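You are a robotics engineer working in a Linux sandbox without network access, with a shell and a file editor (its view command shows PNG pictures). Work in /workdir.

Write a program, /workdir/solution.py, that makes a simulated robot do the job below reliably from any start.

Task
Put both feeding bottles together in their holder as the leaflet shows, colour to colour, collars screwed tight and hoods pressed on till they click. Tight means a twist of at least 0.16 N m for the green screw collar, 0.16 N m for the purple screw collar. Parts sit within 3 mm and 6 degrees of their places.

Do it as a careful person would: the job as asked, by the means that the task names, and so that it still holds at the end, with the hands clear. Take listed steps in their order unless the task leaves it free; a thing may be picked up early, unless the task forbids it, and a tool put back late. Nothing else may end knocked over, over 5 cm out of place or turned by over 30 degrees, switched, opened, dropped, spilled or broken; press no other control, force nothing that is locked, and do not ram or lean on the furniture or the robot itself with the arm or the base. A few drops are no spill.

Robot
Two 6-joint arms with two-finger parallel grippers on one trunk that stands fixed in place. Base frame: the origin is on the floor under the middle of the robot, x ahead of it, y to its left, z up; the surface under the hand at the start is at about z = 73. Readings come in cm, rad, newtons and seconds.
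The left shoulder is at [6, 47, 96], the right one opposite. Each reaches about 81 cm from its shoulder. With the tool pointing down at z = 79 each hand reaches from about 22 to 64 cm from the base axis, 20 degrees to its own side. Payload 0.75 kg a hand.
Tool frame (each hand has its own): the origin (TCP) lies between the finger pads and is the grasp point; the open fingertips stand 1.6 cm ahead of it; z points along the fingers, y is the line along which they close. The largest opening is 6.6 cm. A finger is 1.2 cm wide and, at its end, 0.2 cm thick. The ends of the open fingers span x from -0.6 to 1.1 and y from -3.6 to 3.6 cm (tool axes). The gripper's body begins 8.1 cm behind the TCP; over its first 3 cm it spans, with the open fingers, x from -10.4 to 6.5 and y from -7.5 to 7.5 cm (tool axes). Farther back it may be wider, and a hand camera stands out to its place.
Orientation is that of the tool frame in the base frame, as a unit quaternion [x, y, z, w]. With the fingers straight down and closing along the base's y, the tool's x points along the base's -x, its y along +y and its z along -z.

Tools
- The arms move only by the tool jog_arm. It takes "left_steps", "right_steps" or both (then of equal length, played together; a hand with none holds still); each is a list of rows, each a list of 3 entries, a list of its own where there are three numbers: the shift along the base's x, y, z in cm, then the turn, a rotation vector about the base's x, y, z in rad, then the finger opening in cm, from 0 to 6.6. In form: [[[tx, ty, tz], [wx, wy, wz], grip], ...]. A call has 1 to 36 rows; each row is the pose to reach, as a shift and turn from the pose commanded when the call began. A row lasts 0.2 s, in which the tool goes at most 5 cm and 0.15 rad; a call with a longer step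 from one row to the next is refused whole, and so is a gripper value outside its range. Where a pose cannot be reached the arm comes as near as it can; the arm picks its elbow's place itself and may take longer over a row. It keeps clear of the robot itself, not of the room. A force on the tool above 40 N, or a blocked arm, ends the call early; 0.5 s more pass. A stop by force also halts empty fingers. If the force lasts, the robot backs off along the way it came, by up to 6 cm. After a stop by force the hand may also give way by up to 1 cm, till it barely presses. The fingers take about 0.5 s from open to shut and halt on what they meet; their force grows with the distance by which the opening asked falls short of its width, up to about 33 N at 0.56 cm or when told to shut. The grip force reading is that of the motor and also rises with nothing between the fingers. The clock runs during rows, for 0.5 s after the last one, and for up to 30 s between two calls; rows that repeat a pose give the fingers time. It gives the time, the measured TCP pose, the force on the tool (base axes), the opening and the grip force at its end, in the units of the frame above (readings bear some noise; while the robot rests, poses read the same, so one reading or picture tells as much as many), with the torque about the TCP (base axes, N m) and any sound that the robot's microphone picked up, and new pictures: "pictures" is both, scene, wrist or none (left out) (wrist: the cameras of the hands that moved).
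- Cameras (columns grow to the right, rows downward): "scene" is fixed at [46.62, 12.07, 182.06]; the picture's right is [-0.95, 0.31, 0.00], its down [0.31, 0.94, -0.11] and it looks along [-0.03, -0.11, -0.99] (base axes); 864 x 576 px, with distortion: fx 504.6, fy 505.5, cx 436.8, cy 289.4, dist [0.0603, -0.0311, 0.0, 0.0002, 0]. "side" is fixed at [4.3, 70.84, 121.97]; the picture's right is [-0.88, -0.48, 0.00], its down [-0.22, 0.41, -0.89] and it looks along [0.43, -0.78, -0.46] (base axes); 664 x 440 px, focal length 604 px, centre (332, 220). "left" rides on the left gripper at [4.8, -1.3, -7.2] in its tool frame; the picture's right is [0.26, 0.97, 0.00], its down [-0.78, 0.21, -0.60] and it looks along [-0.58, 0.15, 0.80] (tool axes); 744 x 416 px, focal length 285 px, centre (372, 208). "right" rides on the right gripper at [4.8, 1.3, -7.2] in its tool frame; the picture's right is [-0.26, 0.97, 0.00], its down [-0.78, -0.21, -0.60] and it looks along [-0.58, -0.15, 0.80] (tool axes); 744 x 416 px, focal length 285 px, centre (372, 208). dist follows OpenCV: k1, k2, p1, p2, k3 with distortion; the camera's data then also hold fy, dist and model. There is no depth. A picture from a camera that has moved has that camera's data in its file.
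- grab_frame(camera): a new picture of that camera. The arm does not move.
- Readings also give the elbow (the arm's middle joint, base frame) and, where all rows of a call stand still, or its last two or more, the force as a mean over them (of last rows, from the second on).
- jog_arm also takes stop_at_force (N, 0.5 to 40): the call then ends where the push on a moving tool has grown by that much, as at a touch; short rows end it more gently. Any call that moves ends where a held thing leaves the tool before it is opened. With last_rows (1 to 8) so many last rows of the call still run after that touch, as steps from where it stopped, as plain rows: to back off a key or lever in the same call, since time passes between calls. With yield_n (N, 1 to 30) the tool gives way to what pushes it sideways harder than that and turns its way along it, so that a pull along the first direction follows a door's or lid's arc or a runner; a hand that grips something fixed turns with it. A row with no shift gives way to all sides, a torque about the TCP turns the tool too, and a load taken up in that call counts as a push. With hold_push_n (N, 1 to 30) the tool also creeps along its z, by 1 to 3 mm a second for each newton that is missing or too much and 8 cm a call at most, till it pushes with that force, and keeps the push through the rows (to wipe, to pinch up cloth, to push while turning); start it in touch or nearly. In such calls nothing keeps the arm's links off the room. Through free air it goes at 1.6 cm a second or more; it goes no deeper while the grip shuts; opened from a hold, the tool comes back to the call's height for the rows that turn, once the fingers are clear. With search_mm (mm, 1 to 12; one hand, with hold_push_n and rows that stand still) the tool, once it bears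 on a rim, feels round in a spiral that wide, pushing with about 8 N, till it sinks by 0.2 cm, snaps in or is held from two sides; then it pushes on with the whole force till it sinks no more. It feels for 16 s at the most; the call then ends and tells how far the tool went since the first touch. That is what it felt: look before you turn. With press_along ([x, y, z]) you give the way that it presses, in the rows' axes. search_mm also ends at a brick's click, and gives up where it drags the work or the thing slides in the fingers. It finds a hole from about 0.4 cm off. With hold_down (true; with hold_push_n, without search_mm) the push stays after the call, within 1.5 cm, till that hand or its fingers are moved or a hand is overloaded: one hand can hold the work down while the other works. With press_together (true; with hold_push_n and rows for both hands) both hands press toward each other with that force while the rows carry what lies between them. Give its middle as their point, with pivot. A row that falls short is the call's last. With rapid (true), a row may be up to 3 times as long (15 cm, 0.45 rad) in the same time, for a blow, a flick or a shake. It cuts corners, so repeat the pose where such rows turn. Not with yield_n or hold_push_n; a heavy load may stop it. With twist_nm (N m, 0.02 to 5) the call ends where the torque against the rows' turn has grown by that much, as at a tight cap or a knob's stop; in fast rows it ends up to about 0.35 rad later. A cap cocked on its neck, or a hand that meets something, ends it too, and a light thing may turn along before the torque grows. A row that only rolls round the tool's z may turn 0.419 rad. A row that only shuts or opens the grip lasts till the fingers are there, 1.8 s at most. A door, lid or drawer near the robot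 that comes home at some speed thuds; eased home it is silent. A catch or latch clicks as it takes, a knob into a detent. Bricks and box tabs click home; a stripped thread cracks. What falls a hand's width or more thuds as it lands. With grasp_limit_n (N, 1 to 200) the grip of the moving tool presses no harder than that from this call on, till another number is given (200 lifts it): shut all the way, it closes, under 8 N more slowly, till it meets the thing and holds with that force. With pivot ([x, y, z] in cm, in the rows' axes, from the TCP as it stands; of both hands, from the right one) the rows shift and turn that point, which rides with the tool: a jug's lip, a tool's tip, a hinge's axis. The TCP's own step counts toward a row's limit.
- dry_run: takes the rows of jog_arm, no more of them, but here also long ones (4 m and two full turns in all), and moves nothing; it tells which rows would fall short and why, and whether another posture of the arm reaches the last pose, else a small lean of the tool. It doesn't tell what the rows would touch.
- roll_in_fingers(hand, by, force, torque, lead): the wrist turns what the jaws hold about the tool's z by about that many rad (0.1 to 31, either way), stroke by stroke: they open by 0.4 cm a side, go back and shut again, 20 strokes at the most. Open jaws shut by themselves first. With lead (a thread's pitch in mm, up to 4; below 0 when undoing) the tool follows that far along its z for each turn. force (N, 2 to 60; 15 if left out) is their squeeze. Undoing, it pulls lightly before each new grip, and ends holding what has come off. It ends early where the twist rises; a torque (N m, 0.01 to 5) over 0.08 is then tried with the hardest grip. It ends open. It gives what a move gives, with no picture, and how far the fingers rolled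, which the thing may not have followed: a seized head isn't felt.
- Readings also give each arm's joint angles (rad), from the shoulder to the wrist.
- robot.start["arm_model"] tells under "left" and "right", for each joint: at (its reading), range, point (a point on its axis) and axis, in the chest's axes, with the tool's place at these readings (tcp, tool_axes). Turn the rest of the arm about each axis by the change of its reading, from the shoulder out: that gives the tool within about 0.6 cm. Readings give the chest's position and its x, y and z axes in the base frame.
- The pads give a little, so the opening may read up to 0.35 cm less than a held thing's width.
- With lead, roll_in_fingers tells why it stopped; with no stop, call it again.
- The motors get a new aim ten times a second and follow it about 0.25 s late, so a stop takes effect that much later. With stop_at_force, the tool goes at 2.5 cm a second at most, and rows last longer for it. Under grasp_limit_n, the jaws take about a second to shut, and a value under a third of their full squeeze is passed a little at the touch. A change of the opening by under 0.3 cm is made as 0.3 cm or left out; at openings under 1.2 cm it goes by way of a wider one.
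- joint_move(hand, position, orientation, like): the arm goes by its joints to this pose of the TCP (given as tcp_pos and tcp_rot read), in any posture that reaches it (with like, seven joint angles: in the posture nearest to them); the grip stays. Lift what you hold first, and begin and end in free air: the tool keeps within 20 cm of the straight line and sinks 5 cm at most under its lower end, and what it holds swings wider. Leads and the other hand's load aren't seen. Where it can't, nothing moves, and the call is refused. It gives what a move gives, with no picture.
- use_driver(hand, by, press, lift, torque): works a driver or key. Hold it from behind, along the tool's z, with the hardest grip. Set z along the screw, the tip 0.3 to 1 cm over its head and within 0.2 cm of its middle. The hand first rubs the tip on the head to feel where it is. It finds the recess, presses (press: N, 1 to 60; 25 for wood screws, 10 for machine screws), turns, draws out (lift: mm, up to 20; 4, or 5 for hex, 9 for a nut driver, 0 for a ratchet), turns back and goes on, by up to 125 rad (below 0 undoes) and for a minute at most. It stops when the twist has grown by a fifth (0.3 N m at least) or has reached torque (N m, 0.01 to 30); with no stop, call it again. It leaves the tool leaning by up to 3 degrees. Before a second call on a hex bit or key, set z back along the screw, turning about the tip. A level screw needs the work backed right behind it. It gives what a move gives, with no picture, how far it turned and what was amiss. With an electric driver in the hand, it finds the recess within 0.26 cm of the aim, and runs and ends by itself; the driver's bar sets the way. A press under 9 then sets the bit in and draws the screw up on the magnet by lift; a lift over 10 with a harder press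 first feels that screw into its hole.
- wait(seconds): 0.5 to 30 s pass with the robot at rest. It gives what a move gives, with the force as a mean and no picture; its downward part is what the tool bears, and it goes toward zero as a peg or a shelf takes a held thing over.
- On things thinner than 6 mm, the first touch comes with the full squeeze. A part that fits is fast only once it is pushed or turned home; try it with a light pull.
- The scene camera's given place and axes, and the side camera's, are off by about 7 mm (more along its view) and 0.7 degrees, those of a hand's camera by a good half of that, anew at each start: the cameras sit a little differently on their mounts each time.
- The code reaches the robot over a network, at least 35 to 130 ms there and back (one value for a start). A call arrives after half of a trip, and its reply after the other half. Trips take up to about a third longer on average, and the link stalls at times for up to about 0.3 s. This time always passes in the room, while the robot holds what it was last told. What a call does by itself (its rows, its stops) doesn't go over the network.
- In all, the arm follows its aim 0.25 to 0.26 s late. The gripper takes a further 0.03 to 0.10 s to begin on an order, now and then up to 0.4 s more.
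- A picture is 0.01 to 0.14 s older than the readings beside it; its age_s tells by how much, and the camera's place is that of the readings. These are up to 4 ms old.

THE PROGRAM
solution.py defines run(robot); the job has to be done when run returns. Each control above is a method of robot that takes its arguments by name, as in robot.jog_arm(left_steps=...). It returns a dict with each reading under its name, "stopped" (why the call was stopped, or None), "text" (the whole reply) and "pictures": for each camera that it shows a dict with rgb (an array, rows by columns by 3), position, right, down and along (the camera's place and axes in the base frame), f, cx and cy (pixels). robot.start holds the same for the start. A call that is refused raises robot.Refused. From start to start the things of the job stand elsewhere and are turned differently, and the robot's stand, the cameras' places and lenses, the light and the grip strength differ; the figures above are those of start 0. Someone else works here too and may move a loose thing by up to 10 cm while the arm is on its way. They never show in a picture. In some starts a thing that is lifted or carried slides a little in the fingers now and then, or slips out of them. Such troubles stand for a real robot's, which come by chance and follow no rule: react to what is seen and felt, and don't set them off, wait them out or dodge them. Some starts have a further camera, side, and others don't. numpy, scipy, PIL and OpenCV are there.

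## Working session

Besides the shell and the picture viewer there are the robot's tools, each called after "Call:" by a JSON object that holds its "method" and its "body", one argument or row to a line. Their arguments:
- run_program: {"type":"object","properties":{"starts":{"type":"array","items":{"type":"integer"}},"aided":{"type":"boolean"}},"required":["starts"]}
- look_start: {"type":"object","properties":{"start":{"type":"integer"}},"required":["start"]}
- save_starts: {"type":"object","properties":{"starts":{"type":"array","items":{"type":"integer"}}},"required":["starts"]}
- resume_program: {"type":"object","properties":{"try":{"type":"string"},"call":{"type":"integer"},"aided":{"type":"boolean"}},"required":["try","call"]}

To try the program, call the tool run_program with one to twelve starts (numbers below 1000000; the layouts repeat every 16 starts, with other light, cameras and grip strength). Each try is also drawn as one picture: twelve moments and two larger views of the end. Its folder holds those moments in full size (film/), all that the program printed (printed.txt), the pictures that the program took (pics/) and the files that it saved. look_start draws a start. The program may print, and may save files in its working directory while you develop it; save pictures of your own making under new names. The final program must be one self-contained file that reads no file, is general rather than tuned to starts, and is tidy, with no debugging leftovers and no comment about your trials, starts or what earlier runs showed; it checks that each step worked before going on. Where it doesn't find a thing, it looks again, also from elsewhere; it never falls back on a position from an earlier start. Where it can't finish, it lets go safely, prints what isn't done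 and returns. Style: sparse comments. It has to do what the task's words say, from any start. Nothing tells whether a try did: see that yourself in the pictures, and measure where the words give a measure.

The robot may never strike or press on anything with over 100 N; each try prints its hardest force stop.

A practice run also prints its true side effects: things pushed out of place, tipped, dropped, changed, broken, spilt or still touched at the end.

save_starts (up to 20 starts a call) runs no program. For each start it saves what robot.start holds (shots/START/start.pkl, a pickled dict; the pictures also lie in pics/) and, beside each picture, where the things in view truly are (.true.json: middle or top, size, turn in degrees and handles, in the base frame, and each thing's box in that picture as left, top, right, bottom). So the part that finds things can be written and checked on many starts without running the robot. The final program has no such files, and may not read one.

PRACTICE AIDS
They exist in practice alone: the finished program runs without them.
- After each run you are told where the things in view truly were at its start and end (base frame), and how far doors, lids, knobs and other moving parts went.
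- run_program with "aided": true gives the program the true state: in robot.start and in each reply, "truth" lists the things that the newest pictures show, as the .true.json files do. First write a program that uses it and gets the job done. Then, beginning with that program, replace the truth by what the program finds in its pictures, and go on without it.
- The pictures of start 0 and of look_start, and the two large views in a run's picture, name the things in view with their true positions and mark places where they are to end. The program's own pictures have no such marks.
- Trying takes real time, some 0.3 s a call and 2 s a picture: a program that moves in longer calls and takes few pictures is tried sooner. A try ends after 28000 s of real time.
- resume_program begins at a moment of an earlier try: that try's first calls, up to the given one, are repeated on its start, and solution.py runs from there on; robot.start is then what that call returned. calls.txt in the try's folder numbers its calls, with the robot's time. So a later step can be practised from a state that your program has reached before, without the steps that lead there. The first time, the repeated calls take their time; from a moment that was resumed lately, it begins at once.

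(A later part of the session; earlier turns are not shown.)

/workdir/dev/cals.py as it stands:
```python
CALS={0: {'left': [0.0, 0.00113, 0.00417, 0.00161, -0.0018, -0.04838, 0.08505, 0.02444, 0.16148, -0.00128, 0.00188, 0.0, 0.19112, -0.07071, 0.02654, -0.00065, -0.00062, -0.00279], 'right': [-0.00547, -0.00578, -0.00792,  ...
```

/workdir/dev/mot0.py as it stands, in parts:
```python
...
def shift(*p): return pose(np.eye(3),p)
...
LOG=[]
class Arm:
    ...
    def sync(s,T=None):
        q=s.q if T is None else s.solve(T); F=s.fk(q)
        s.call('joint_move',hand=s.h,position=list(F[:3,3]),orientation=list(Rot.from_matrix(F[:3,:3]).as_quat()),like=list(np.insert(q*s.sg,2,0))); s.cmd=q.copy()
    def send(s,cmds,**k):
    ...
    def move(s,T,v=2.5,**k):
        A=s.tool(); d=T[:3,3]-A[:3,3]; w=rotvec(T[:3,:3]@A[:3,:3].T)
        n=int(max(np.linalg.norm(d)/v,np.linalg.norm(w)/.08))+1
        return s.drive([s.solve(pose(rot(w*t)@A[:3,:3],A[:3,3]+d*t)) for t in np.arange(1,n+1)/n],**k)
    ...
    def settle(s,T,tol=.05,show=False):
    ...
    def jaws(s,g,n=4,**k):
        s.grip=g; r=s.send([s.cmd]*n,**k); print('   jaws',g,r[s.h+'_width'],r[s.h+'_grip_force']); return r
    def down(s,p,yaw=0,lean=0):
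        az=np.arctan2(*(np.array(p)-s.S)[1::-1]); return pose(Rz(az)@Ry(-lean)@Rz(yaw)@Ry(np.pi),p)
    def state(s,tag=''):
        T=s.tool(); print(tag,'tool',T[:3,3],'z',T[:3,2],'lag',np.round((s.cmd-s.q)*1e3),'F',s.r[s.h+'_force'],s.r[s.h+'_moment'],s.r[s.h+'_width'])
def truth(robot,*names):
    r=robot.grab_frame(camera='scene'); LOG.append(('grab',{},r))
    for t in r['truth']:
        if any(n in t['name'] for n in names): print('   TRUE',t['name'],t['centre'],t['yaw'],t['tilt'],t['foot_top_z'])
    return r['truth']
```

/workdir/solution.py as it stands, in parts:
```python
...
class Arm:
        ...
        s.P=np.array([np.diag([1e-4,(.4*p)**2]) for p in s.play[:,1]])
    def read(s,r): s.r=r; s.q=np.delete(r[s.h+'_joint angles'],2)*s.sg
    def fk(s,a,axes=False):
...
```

Call:
{"method": "resume_program", "body": {
  "try": "013_start15",
  "call": 328,
  "aided": true
}}

```text
start 15: the program ran to its end; ended at 457 s after 55 calls; force stops 0; side effects: none; picture: runs/015_start15/film.png
truly, at the start (base frame, cm): twin bottle holder middle [40.2, -1.8, 74.8], turned -76.0 degrees; green banded bottle middle [54.1, 41.5, 79.2], turned -13.0 degrees; blue vent tube middle [54.5, 26.0, 78.2], turned -90.0 degrees; amber teat middle [46.5, 30.9, 75.8], turned 109.0 degrees; purple banded bottle middle [50.9, -27.3, 79.2], turned -72.0 degrees; blue vent tube middle [53.2, -19.7, 78.2], turned -171.0 degrees; amber teat middle [44.3, -19.9, 75.8], turned -21.0 degrees; green screw collar middle [34.7, 28.3, 74.3], turned -62.0 degrees; green teat hood middle [35.7, 44.7, 75.1], turned 138.0 degrees; purple screw collar middle [34.1, -23.1, 74.3], turned 110.0 degrees; purple teat hood middle [63.8, -26.8, 75.1], turned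 78.0 degrees; green bottle board middle [48.5, 32.0, 74.9], turned -90.0 degrees
truly, at the end (base frame, cm): twin bottle holder middle [40.3, -2.0, 74.8], turned -76.0 degrees; green banded bottle middle [39.1, 2.7, 79.5], turned 1.0 degrees; amber teat middle [39.1, 2.7, 87.2], turned 144.0 degrees; purple banded bottle middle [50.9, -27.3, 79.2], turned -72.0 degrees; blue vent tube middle [53.2, -19.7, 78.2], turned -171.0 degrees; amber teat middle [44.3, -19.9, 75.8], turned -21.0 degrees; green screw collar middle [39.1, 2.7, 85.0], turned 162.0 degrees; green teat hood middle [39.1, 2.7, 88.0], turned 92.0 degrees; purple screw collar middle [34.1, -23.1, 74.3], turned 110.0 degrees; purple teat hood middle [63.8, -26.8, 75.1], turned 78.0 degrees; purple bottle board middle [49.5, -26.0, 74.9], turned -90.0 degrees; green bottle board middle [48.3, 32.1, 74.9], turned -90.0 degrees; feeding bottle leaflet middle [80.7, 5.8, 86.3], turned -99.0 degrees
   jaws 6.0 6.02 0.1
   jaws 6.6 6.6 0.0
   settled 5 [-0.14 -0.01  0.09  0.19  0.66  0.28]
   settled 2 [ 0.03 -0.    0.14  0.02  0.04 -0.1 ]
   jaws 0 4.78 29.9
gripped tool [35.81 44.71 75.12] z [ 0.  0. -1.] lag [  2. -18.  -4.   1.   3.  -3.] F [1.1, -0.9, 0.0] [0.01, 0.05, 0.01] 4.78
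   TRUE green banded bottle [39.1, 2.6, 79.5] 0.0 0 [74.1, 84.9]
   settled 5 [-0.04  0.05  0.06  0.54 -0.1   0.02]
   TRUE green teat hood [39.0, 2.6, 89.8] 89.0 0 [87.6, 92.0]
   settled 4 [-0.02 -0.01  0.03  0.04 -0.68 -0.01]
   TRUE green teat hood [39.1, 2.6, 89.3] 89.0 1 [87.1, 91.5]
dz 0 tool [39.07  2.41 88.95] z [ 0.01 -0.01 -1.  ] lag [  8.  -7. -12.  -4.   3.   7.] F [-1.9, 3.2, 1.0] [-0.05, -0.04, 0.04] 4.76
   TRUE green teat hood [39.0, 2.5, 89.0] 89.0 1 [86.8, 91.2]
dz -0.5 tool [39.12  2.56 88.3 ] z [-0.   -0.01 -1.  ] lag [  4. -12.   3.   1.  -4.   3.] F [0.3, -0.3, 2.5] [0.08, 0.02, 0.05] 4.76
   TRUE green teat hood [39.0, 2.6, 88.4] 89.0 0 [86.2, 90.5]
dz -1 tool [39.24  2.57 88.02] z [ 0. -0. -1.] lag [  4. -12.  11.   1. -10.  -3.] F [-0.3, -1.0, 4.9] [0.09, 0.09, -0.04] 4.76
   TRUE green teat hood [39.1, 2.6, 88.1] 89.0 0 [85.9, 90.2]
dz -1.5 tool [39.3   2.49 88.03] z [ 0.01 -0.01 -1.  ] lag [  4.  -4.  13.   1. -12.  -3.] F [1.3, -1.4, 12.3] [0.21, 0.06, -0.03] 4.76
   TRUE green teat hood [39.2, 2.5, 88.0] 89.0 1 [85.8, 90.2]
dz -2 tool [39.34  2.43 88.  ] z [ 0.01 -0.01 -1.  ] lag [  4.   1.  20.   1. -20.  -3.] F [0.5, -0.1, 14.5] [0.21, 0.08, -0.04] 4.76
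   TRUE green teat hood [39.3, 2.5, 88.0] 89.0 1 [85.8, 90.2]
   >> jog_arm ['heard: snap']
dz -2.5 tool [39.38  2.48 87.88] z [ 0.02 -0.02 -1.  ] lag [ 3. 15.  6.  1. -9. -3.] F [-0.1, 1.3, 17.7] [0.21, 0.12, -0.1] 4.76
   TRUE green teat hood [39.3, 2.4, 88.0] 90.0 1 [85.8, 90.2]
dz -3 tool [39.45  2.36 87.88] z [ 0.02 -0.03 -1.  ] lag [ -4.  22.   9.  -1. -10.  -3.] F [-2.6, 3.4, 19.4] [0.18, 0.12, -0.07] 4.76
   TRUE green teat hood [39.4, 2.3, 88.0] 90.0 2 [85.7, 90.2]
dz -3.5 tool [39.5   2.22 87.88] z [ 0.03 -0.04 -1.  ] lag [ -4.  28.  17.  -4. -16.  -3.] F [-3.9, 7.5, 20.7] [0.25, 0.0, -0.06] 4.76
   TRUE green teat hood [39.5, 2.2, 88.0] 90.0 3 [85.7, 90.3]
   jaws 6.0 5.96 0.0
   TRUE green teat hood [39.1, 2.7, 88.0] 92.0 0 [85.8, 90.1]
```

```bash
cd /workdir; cut -c1-220 runs/015_start15/printed.txt | head -22
```

```text
   jaws 6.0 6.02 0.1
   jaws 6.6 6.6 0.0
   settled 5 [-0.14 -0.01  0.09  0.19  0.66  0.28]
   settled 2 [ 0.03 -0.    0.14  0.02  0.04 -0.1 ]
   jaws 0 4.78 29.9
gripped tool [35.81 44.71 75.12] z [ 0.  0. -1.] lag [  2. -18.  -4.   1.   3.  -3.] F [1.1, -0.9, 0.0] [0.01, 0.05, 0.01] 4.78
   TRUE green banded bottle [39.1, 2.6, 79.5] 0.0 0 [74.1, 84.9]
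   settled 5 [-0.04  0.05  0.06  0.54 -0.1   0.02]
   TRUE green teat hood [39.0, 2.6, 89.8] 89.0 0 [87.6, 92.0]
   settled 4 [-0.02 -0.01  0.03  0.04 -0.68 -0.01]
   TRUE green teat hood [39.1, 2.6, 89.3] 89.0 1 [87.1, 91.5]
dz 0 tool [39.07  2.41 88.95] z [ 0.01 -0.01 -1.  ] lag [  8.  -7. -12.  -4.   3.   7.] F [-1.9, 3.2, 1.0] [-0.05, -0.04, 0.04] 4.76
   TRUE green teat hood [39.0, 2.5, 89.0] 89.0 1 [86.8, 91.2]
dz -0.5 tool [39.12  2.56 88.3 ] z [-0.   -0.01 -1.  ] lag [  4. -12.   3.   1.  -4.   3.] F [0.3, -0.3, 2.5] [0.08, 0.02, 0.05] 4.76
   TRUE green teat hood [39.0, 2.6, 88.4] 89.0 0 [86.2, 90.5]
dz -1 tool [39.24  2.57 88.02] z [ 0. -0. -1.] lag [  4. -12.  11.   1. -10.  -3.] F [-0.3, -1.0, 4.9] [0.09, 0.09, -0.04] 4.76
   TRUE green teat hood [39.1, 2.6, 88.1] 89.0 0 [85.9, 90.2]
dz -1.5 tool [39.3   2.49 88.03] z [ 0.01 -0.01 -1.  ] lag [  4.  -4.  13.   1. -12.  -3.] F [1.3, -1.4, 12.3] [0.21, 0.06, -0.03] 4.76
   TRUE green teat hood [39.2, 2.5, 88.0] 89.0 1 [85.8, 90.2]
dz -2 tool [39.34  2.43 88.  ] z [ 0.01 -0.01 -1.  ] lag [  4.   1.  20.   1. -20.  -3.] F [0.5, -0.1, 14.5] [0.21, 0.08, -0.04] 4.76
   TRUE green teat hood [39.3, 2.5, 88.0] 89.0 1 [85.8, 90.2]
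   >> jog_arm ['heard: snap']
```

```bash
cd /workdir
cat > /tmp/exp.py <<'E'
def go(robot):
    CAL=CALS[15]
    L,R=(Arm(robot,h,CAL[h]) for h in('left','right'))
    R.sync(R.down([30,-30,100])); L.sync(L.down([37,45,100]))
    A=R; p=np.array([40.2,-1.8,76.2]); az=np.arctan2(45.2,34.2)
    G=A.down(p,yaw=np.radians(14)-az)@shift(-.25,0,0); print(G)
    A.move(shift(0,0,12)@G); A.move(shift(0,0,4)@G); A.settle(shift(0,0,4)@G); A.send([A.cmd],pictures='wrist'); A.move(G,v=1); A.settle(G)
    A.jaws(0,pictures='wrist'); A.state('g'); truth(robot,'holder')
    A.move(shift(0,0,10)@G,pictures='wrist'); A.state('up'); truth(robot,'holder')
    H=A.down([47,-7,76.2],yaw=np.radians(75)-az)@shift(-.25,0,0)
    A.move(shift(0,0,10)@H); truth(robot,'holder'); A.move(shift(0,0,1)@H); A.move(shift(0,0,-.3)@H,v=.7); A.state('dn'); truth(robot,'holder')
    A.jaws(6.6); A.move(shift(0,0,15)@H); truth(robot,'holder')
def run(robot):
    try: go(robot)
    finally: pickle.dump(LOG,open('log.pkl','wb'))
E
cat dev/mot0.py dev/cals.py /tmp/exp.py > solution.py
```

```text
(no output)
```

Call:
{"method": "run_program", "body": {
  "starts": [15],
  "aided": true
}}

```text
start 15: the program ran to its end; ended at 33 s after 24 calls; force stops 0; side effects: none; picture: runs/016_start15/film.png
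truly, at the start (base frame, cm): twin bottle holder middle [40.2, -1.8, 74.8], turned -76.0 degrees; green banded bottle middle [54.1, 41.5, 79.2], turned -13.0 degrees; blue vent tube middle [54.5, 26.0, 78.2], turned -90.0 degrees; amber teat middle [46.5, 30.9, 75.8], turned 109.0 degrees; purple banded bottle middle [50.9, -27.3, 79.2], turned -72.0 degrees; blue vent tube middle [53.2, -19.7, 78.2], turned -171.0 degrees; amber teat middle [44.3, -19.9, 75.8], turned -21.0 degrees; green screw collar middle [34.7, 28.3, 74.3], turned -62.0 degrees; green teat hood middle [35.7, 44.7, 75.1], turned 138.0 degrees; purple screw collar middle [34.1, -23.1, 74.3], turned 110.0 degrees; purple teat hood middle [63.8, -26.8, 75.1], turned 78.0 degrees; green bottle board middle [48.5, 32.0, 74.9], turned -90.0 degrees
truly, at the end (base frame, cm): twin bottle holder middle [47.0, -7.0, 74.8], turned -24.0 degrees; green banded bottle middle [54.1, 41.5, 79.2], turned -13.0 degrees; blue vent tube middle [54.5, 26.0, 78.2], turned -90.0 degrees; amber teat middle [46.5, 30.9, 75.8], turned 109.0 degrees; purple banded bottle middle [50.9, -27.3, 79.2], turned -72.0 degrees; blue vent tube middle [53.2, -19.7, 78.2], turned -171.0 degrees; amber teat middle [44.3, -19.9, 75.8], turned -21.0 degrees; green screw collar middle [34.7, 28.3, 74.3], turned -62.0 degrees; green teat hood middle [35.7, 44.7, 75.1], turned 138.0 degrees; purple screw collar middle [34.1, -23.1, 74.3], turned 110.0 degrees; purple teat hood middle [63.8, -26.8, 75.1], turned 78.0 degrees; purple bottle board middle [49.5, -26.0, 74.9], turned -90.0 degrees; green bottle board middle [48.5, 32.0, 74.9], turned -90.0 degrees; feeding bottle leaflet middle [80.7, 5.8, 86.3], turned -99.0 degrees
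[[-0.97 -0.24  0.   40.44]
 [-0.24  0.97  0.   -1.74]
 [-0.    0.   -1.   76.2 ]
 [ 0.    0.    0.    1.  ]]
   settled 2 [ 0.03 -0.03  0.01 -0.03  0.11  0.33]
   settled 4 [ 0.01  0.03  0.05  0.29 -0.13  0.15]
   jaws 0 4.62 29.7
g tool [40.38 -1.75 76.14] z [-0.  0. -1.] lag [  5.  -8. -10.  -1.   1.   9.] F [-1.0, -3.0, 2.5] [0.34, -0.01, 0.08] 4.62
   TRUE twin bottle holder [40.2, -1.8, 74.8] -76.0 0 [73.0, 76.5]
up tool [40.57 -1.63 85.84] z [-0. -0. -1.] lag [  5. -54.  -5.  -2.  -8.   5.] F [2.2, 0.9, -5.0] [-0.01, -0.02, 0.02] 4.62
   TRUE twin bottle holder [40.4, -1.7, 84.4] -76.0 0 [82.6, 86.2]
   TRUE twin bottle holder [46.9, -7.0, 84.5] -24.0 0 [82.7, 86.3]
dn tool [47.02 -6.84 76.15] z [-0. -0. -1.] lag [ -3. -10. -18.   4. -11.  -5.] F [-5.9, -6.1, 3.5] [-0.16, 0.0, -0.05] 4.62
   TRUE twin bottle holder [46.9, -7.0, 74.8] -24.0 0 [73.0, 76.5]
   jaws 6.6 6.6 0.1
   TRUE twin bottle holder [47.0, -7.0, 74.8] -24.0 0 [73.0, 76.5]
```

```bash
cd /workdir
mkdir -p src; cat > src/1_geom.py <<'E'
"""Assemble two feeding bottles in their holder.

The scene camera finds the parts. The hand cameras fit their outlines, and one Kalman filter
turns these fits into the parts' poses and the true geometry of both arms. Lengths are in cm.
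"""
from collections import namedtuple

import cv2
import numpy as np
from scipy.spatial.transform import Rotation

TABLE = 73.0
X, Y, Z = np.eye(3)


class Trouble(Exception):
    """A step went wrong and may be tried again."""


# ---------------------------------------------------------------- geometry

def norm(v):
    return np.linalg.norm(v, axis=-1)


def unit(v):
    return v / (norm(v)[..., None] + 1e-12)


def turn(axis, angle):
    angle = np.asarray(angle, float)
    i, j = (axis + 1) % 3, (axis + 2) % 3
    R = np.zeros(angle.shape + (3, 3))
    R[..., axis, axis] = 1
    R[..., i, i] = R[..., j, j] = np.cos(angle)
    R[..., j, i], R[..., i, j] = np.sin(angle), -np.sin(angle)
    return R


def rot(vector):
    return Rotation.from_rotvec(vector).as_matrix()


def rotvec(R):
    return Rotation.from_matrix(R).as_rotvec()


def pose(R=np.eye(3), p=np.zeros(3)):
    T = np.zeros(np.broadcast_shapes(np.shape(R)[:-2], np.shape(p)[:-1]) + (4, 4))
    T[..., :3, :3], T[..., :3, 3], T[..., 3, 3] = R, p, 1
    return T


def shift(p):
    return pose(p=np.asarray(p, float))


def lift(height):
    return shift(np.multiply.outer(height, Z))


def inverse(T):
    R = np.swapaxes(T[..., :3, :3], -1, -2)
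    return pose(R, -(R @ T[..., :3, 3:])[..., 0])


def apply(T, points):
    return points @ np.swapaxes(T[..., :3, :3], -1, -2) + T[..., None, :3, 3]


def from_twist(x):
    return pose(rot(x[..., 3:]), x[..., :3])


def to_twist(T):
    return np.concatenate([T[..., :3, 3], rotvec(T[..., :3, :3])], -1)


def tilt_of(T):
    return np.arccos(np.clip(T[..., 2, 2], -1, 1))


def grid(*axes):
    return [a.ravel() for a in np.meshgrid(*axes, indexing='ij')]

E
cat > src/4_arm.py <<'E'

# ---------------------------------------------------------------- arms

UPPER_ARM, FOREARM, HAND = np.array([5.955, 0, 30]), 30.0, 19.97
REACH = 59.5
LOW = np.array([-1.9, -1.3, 0.3, -1.7, 0.35, -2.9])
HIGH = np.array([1.9, 1.15, 2.8, 1.7, 2.1, 2.9])
STIFFNESS = np.array([200, 200, 200, 150, 150, 20.0])
MOUNT = pose(Rotation.from_matrix([[-.2576, -.775, -.5771], [.9663, -.2071, -.1532], [0, -.5971, .8022]]).as_matrix(),
             [4.78, 1.3, -7.24])
ARM_DOUBT = np.array([.015, .01, .01, .04, .04, .04, .4, .4, .5, .007, .007, .007, .2, .2, .55, .006, .006, .006])


class Arm:
    """One arm. Its unknowns are six joint offsets, the pose of its foot and that of its camera."""

    def __init__(self, robot, name):
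        self.robot, self.name = robot, name
        self.side = 1 if name == 'left' else -1
        self.shoulder = np.array([6, 47 * self.side, 96.0])
        self.signs = np.array([-1, 1, 1, -1, 1, -1]) if name == 'left' else np.ones(6)
        self.mount = MOUNT if name == 'right' else np.diag([1, -1, 1, 1]) @ MOUNT @ np.diag([-1, 1, 1, 1])
        self.errors = np.zeros(18)
        self.home = np.array([0, -0.65, 2.2, 0, 1.5, 0])
        self.opening, self.synced, self.heard, self.held, self.light = 6.6, False, '', None, None
        # Friction acts as play: command minus reading = centre + direction * half width.
        self.play = np.array([[0, 4], [-12, 12], [0, 10], [0, 5], [0, 4], [0, 4]]) * 1e-3
        self.play_doubt = np.array([np.diag([1e-4, (0.4 * w) ** 2]) for w in self.play[:, 1]])
        self.read(robot.start)
        self.command = self.q.copy()

    def read(self, reply):
        self.q = np.delete(reply[self.name + '_joint angles'], 2) * self.signs
        self.width = reply[self.name + '_width']
        self.force = np.array(reply[self.name + '_force'])
        self.moment = np.array(reply[self.name + '_moment'])
        self.heard += ' '.join(line for line in reply['text'].splitlines() if line.startswith('heard'))

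    def frames(self, q):
        R = [turn(2, q[..., 0])]
        for j, axis in enumerate((1, 1, 2, 1, 2), 1):
            R.append(R[-1] @ turn(axis, q[..., j]))
        elbow = self.shoulder + R[1] @ UPPER_ARM
        return R, elbow, elbow + FOREARM * R[2][..., 2]

    def forward(self, q):
        R, _, wrist = self.frames(q)
        return pose(R[5], wrist + HAND * R[5][..., 2])

    def jacobian(self):
        R, elbow, wrist = self.frames(self.q + self.errors[:6])
        axes = np.array([r[:, k] for r, k in zip(R, (2, 1, 1, 2, 1, 2))])
        pivots = np.array([self.shoulder, self.shoulder, elbow, wrist, wrist, wrist])
        return np.c_[np.cross(axes, wrist + HAND * R[5][:, 2] - pivots), axes].T

    def foot(self, errors):
        return shift(self.shoulder) @ from_twist(errors[..., 6:12]) @ shift(-self.shoulder)

    def tool(self, q=None, errors=None):
        errors = self.errors if errors is None else errors
        return self.foot(errors) @ self.forward((self.q if q is None else q) + errors[..., :6])

    def camera(self, q, errors):
        return self.tool(q, errors) @ self.mount @ from_twist(errors[..., 12:])

    def solve(self, T):
        """Joint readings that put the tool at T, and the room left to the limits (below 0: out of reach)."""
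        T = inverse(self.foot(self.errors)) @ T
        R = T[..., :3, :3]
        wrist = T[..., :3, 3] - HAND * R[..., 2] - self.shoulder
        upper, crook = norm(UPPER_ARM), np.arctan2(UPPER_ARM[0], UPPER_ARM[2])
        d = np.clip(norm(wrist), 5, upper + FOREARM - 0.1)
        swing = np.arctan2(wrist[..., 1], wrist[..., 0])
        rise = np.arctan2(norm(wrist[..., :2]), wrist[..., 2]) - crook
        rise = rise - np.arccos((upper ** 2 + d ** 2 - FOREARM ** 2) / (2 * upper * d))
        bend = np.pi + crook - np.arccos((upper ** 2 + FOREARM ** 2 - d ** 2) / (2 * upper * FOREARM))
        M = np.swapaxes(turn(2, swing) @ turn(1, rise + bend), -1, -2) @ R
        q = np.stack([swing, rise, bend, np.arctan2(M[..., 1, 2], M[..., 0, 2]), np.arccos(np.clip(M[..., 2, 2], -1, 1)),
                      np.arctan2(M[..., 2, 1], -M[..., 2, 0])], -1) - self.errors[:6]
        return q, np.minimum(np.minimum(q - LOW, HIGH - q).min(-1), (REACH - norm(wrist)) / 10)

    def bearing(self, point):
        return np.arctan2(point[..., 1] - self.shoulder[1], point[..., 0] - self.shoulder[0])

    def downward(self, point, roll=0.0, lean=0.0):
        return turn(2, self.bearing(point)) @ turn(1, -np.asarray(lean)) @ turn(2, roll) @ turn(1, np.pi)

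    def sync(self):
        """Rows count from the commanded pose, which a stop leaves unknown; a joint move sets it anew."""
        T = self.forward(self.q)
        try:
            reply = self.robot.joint_move(hand=self.name, position=T[:3, 3].tolist(),
                                          orientation=Rotation.from_matrix(T[:3, :3]).as_quat().tolist(),
                                          like=np.insert(self.q * self.signs, 2, 0).tolist())
        except self.robot.Refused:
            return
        self.command, self.synced = self.q.copy(), not reply['stopped']
        self.read(reply)

    def send(self, commands, **options):
        path = [self.command]
        for command in commands:
            stride = to_twist(inverse(self.forward(path[-1])) @ self.forward(command))
            count = int(max(norm(stride[:3]) / 4.5, norm(stride[3:]) / 0.135)) + 1
            path += list(np.linspace(path[-1], command, count + 1)[1:])
        for first in range(1, len(path), 36):
            start, poses = self.forward(self.command), self.forward(np.array(path[first:first + 36]))
            rows = [[(T[:3, 3] - start[:3, 3]).tolist(), rotvec(T[:3, :3] @ start[:3, :3].T).tolist(), self.opening]
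                    for T in poses]
            reply = self.robot.jog_arm(**{self.name + '_steps': rows}, **options)
            self.read(reply)
            self.command = path[first:first + 36][-1]
            if reply['stopped']:
                self.command, self.synced = self.q + self.play[:, 0], False
                self.play_doubt[:, 0, 0] += 4e-4
                raise Trouble(f"the {self.name} arm stopped: {reply['stopped']}")

    def drive(self, path, free=True):
        """Follow joint readings, leading each joint by its play; in free air the play is learnt."""
        q, start, command, way, commands = self.q, self.q, self.command, np.zeros(6), []
        for target in path:
            moves = abs(target - q) > 0.0012
            way = np.where(moves, np.sign(target - q), way)
            command = np.where(moves, target + self.play[:, 0] + way * self.play[:, 1], command)
            q = np.where(moves, target, q)
            commands.append(command)
        self.send(commands + commands[-1:])
        self.play_doubt[:, 0, 0] += 0.0005 ** 2 + (0.01 * norm((q - start)[1:5])) ** 2
        for j in np.flatnonzero(way * free):
            h, P = np.array([1, way[j]]), self.play_doubt[j]
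            gain = P @ h / (h @ P @ h + 0.002 ** 2)
            self.play[j] += gain * (self.command[j] - self.q[j] - h @ self.play[j])
            self.play_doubt[j] -= np.outer(gain, h @ P)

    def follow(self, corners, speed=3.5):
        """Run through joint postures with a soft start and end."""
        corners = np.array(corners)
        strides = to_twist(inverse(self.forward(corners[:-1])) @ self.forward(corners[1:]))
        effort = np.maximum(norm(strides[:, :3]) / speed, norm(strides[:, 3:]) / 0.11)
        effort = np.r_[0, np.cumsum(np.maximum(effort, abs(np.diff(corners, axis=0)).max(1) / 0.2) + 1e-6)]
        t = np.linspace(0, 1, int(effort[-1] * 1.2) + 2)[1:]
        t = (t - 0.5 * np.sin(2 * np.pi * t) / (2 * np.pi)) * effort[-1]
        self.drive(np.stack([np.interp(t, effort, column) for column in corners.T], 1))

    def line(self, T, count):
        start, t = self.tool(), np.arange(1, count + 1)[:, None] / count
        R = rot(t * rotvec(T[:3, :3] @ start[:3, :3].T)) @ start[:3, :3]
        path, room = self.solve(pose(R, start[:3, 3] + t * (T[:3, 3] - start[:3, 3])))
        if room[-1] < -0.08 or abs(np.diff(np.r_[[self.q], path], axis=0)).max() > 1:
            raise Trouble(f'the {self.name} arm cannot reach')
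        return path

    def move(self, T, speed=1.2, free=True):
        away = to_twist(inverse(self.tool()) @ T)
        self.drive(self.line(T, int(max(norm(away[:3]) / speed, norm(away[3:]) / 0.06)) + 1), free)

    def settle(self, T, point=np.zeros(3), tolerance=0.06):
        """Bring a point that rides with the tool to its place, stirring as few joints as will do."""
        weights = np.array([1, 1, 0.3, 4, 4, 1.5])
        subsets = (np.arange(1, 64)[:, None] >> np.arange(6) & 1).astype(bool)
        for _ in range(8):
            now, J = self.tool(), self.jacobian()
            miss = np.r_[(apply(T, point) - apply(now, point))[0], rotvec(T[:3, :3] @ now[:3, :3].T)]
            if norm(miss[:2]) < tolerance and abs(miss[2]) < 0.15 and norm(miss[3:]) < 0.02:
                return
            J[:3] += np.cross(J[3:].T, now[:3, :3] @ point).T
            A = (J * weights[:, None]) * subsets[:, None]
            steps = np.linalg.solve(A.transpose(0, 2, 1) @ A + 0.5 * np.eye(6), (miss * weights @ A)[..., None])
            cost = (((A @ steps)[..., 0] - miss * weights) ** 2).sum(1) + (A ** 2).sum((1, 2)) * 0.0015 ** 2
            cost += 1e3 * (subsets & (abs(steps[..., 0]) < 0.0013)).any(1)
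            if cost.min() > 1e3:
                return
            self.drive([self.q + steps[cost.argmin(), :, 0]])

    def press(self, force):
        """Change the downward push to about this force, without pushing sideways."""
        change = np.clip(force - self.force[2], -25, 10)
        self.send([self.command - self.jacobian()[2] * change / 100 / STIFFNESS] * 2)

    def jaws(self, opening, force=200):
        self.opening = opening
        self.send([self.command] * 4, grasp_limit_n=force)

E
cat > /tmp/exp.py <<'E'
import pickle
LOG=[]
def go(robot):
    arms=[Arm(robot,h) for h in('left','right')]
    for A in arms:
        A.sync(); A.follow([A.q,A.home]); print(A.tool()[:3,3].round(1))
    r=robot.grab_frame(camera='scene'); LOG.append(('scene',None,r)); tr=r['truth']
    hold=np.array([t for t in tr if 'holder' in t['name']][0]['centre'])
    for A in arms:
        c=np.mean([t['centre'] for t in tr if t['centre'][1]*A.side>8 and not any(n in t['name'] for n in('leaflet','holder','board'))],0); c[2]=75
        m=(c+hold)/2
        for p,roll,lean0,d in ((c,0,0,34),(c,1.5*A.side,0,28),(c,-1.5*A.side,0,28),(c,-2.7*A.side,0,28),(c,0,.6,30),(hold,0,0,29),(m,.9*A.side,.3,30)):
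            for lean in np.arange(lean0,1,.05):
                R=A.downward(p,roll,lean); T=pose(R,p-R@(A.mount[:3,3]+d*unit(np.array([-.3,0,.95]))))
                T[2,3]=max(T[2,3],93); q,room=A.solve(T)
                if room>0: break
            else: print('skip'); continue
            A.follow(np.linspace(A.q,q,10)); r=robot.grab_frame(camera=A.name); LOG.append((A.name,(A.q,A.width),r))
            print(A.name,round(lean,2),A.tool()[:3,3].round(1),((A.q-q)*1e3).round())
        A.follow(np.linspace(A.q,A.home,10))
        for w in (3,1): A.jaws(w); LOG.append((A.name,(A.q,A.width),robot.grab_frame(camera=A.name)))
        A.jaws(6.6)
def run(robot):
    try: go(robot)
    finally: pickle.dump(LOG,open('log.pkl','wb'))
E
cat src/1_geom.py src/4_arm.py /tmp/exp.py > solution.py; python3 -c "
import sys,pickle; sys.path.insert(0,'.')
from solution import *
class R: start=pickle.load(open('shots/0/start.pkl','rb'))
for h in('left','right'):
    A=Arm(R,h); print(A.tool().round(2)[:3,3],R.start[h+'_tcp_pos'],A.tool(A.home).round(2)[:3].tolist(),A.solve(A.tool())[0]-A.q)
    p=R.start['pictures'][h]; print((A.camera(A.q,A.errors)[:3]-np.array([p['right'],p['down'],p['along'],p['position']]).T).round(3).tolist())
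"
```

```text
[ 34.16   8.92 103.64] [34.21, 8.96, 103.62] [[-1.0, 0.0, 0.09, 24.41], [0.0, 1.0, 0.0, 47.0], [-0.09, 0.0, -1.0, 104.22]] [-1.11022302e-16  4.44089210e-16 -4.44089210e-16 -1.36058037e-17
 -2.22044605e-16  0.00000000e+00]
[[-0.001, -0.001, 0.001, -0.036], [-0.0, 0.001, -0.0, -0.021], [-0.001, 0.0, 0.0, -0.028]]
[ 36.35 -29.26 101.19] [36.38, -29.27, 101.19] [[-1.0, 0.0, 0.09, 24.41], [0.0, 1.0, 0.0, -47.0], [-0.09, 0.0, -1.0, 104.22]] [ 0.00000000e+00  1.11022302e-16 -4.44089210e-16 -8.89070297e-19
  4.44089210e-16  1.11022302e-16]
[[0.0, 0.0, 0.0, -0.008], [0.0, 0.0, -0.0, -0.003], [-0.0, -0.0, -0.0, 0.029]]
```

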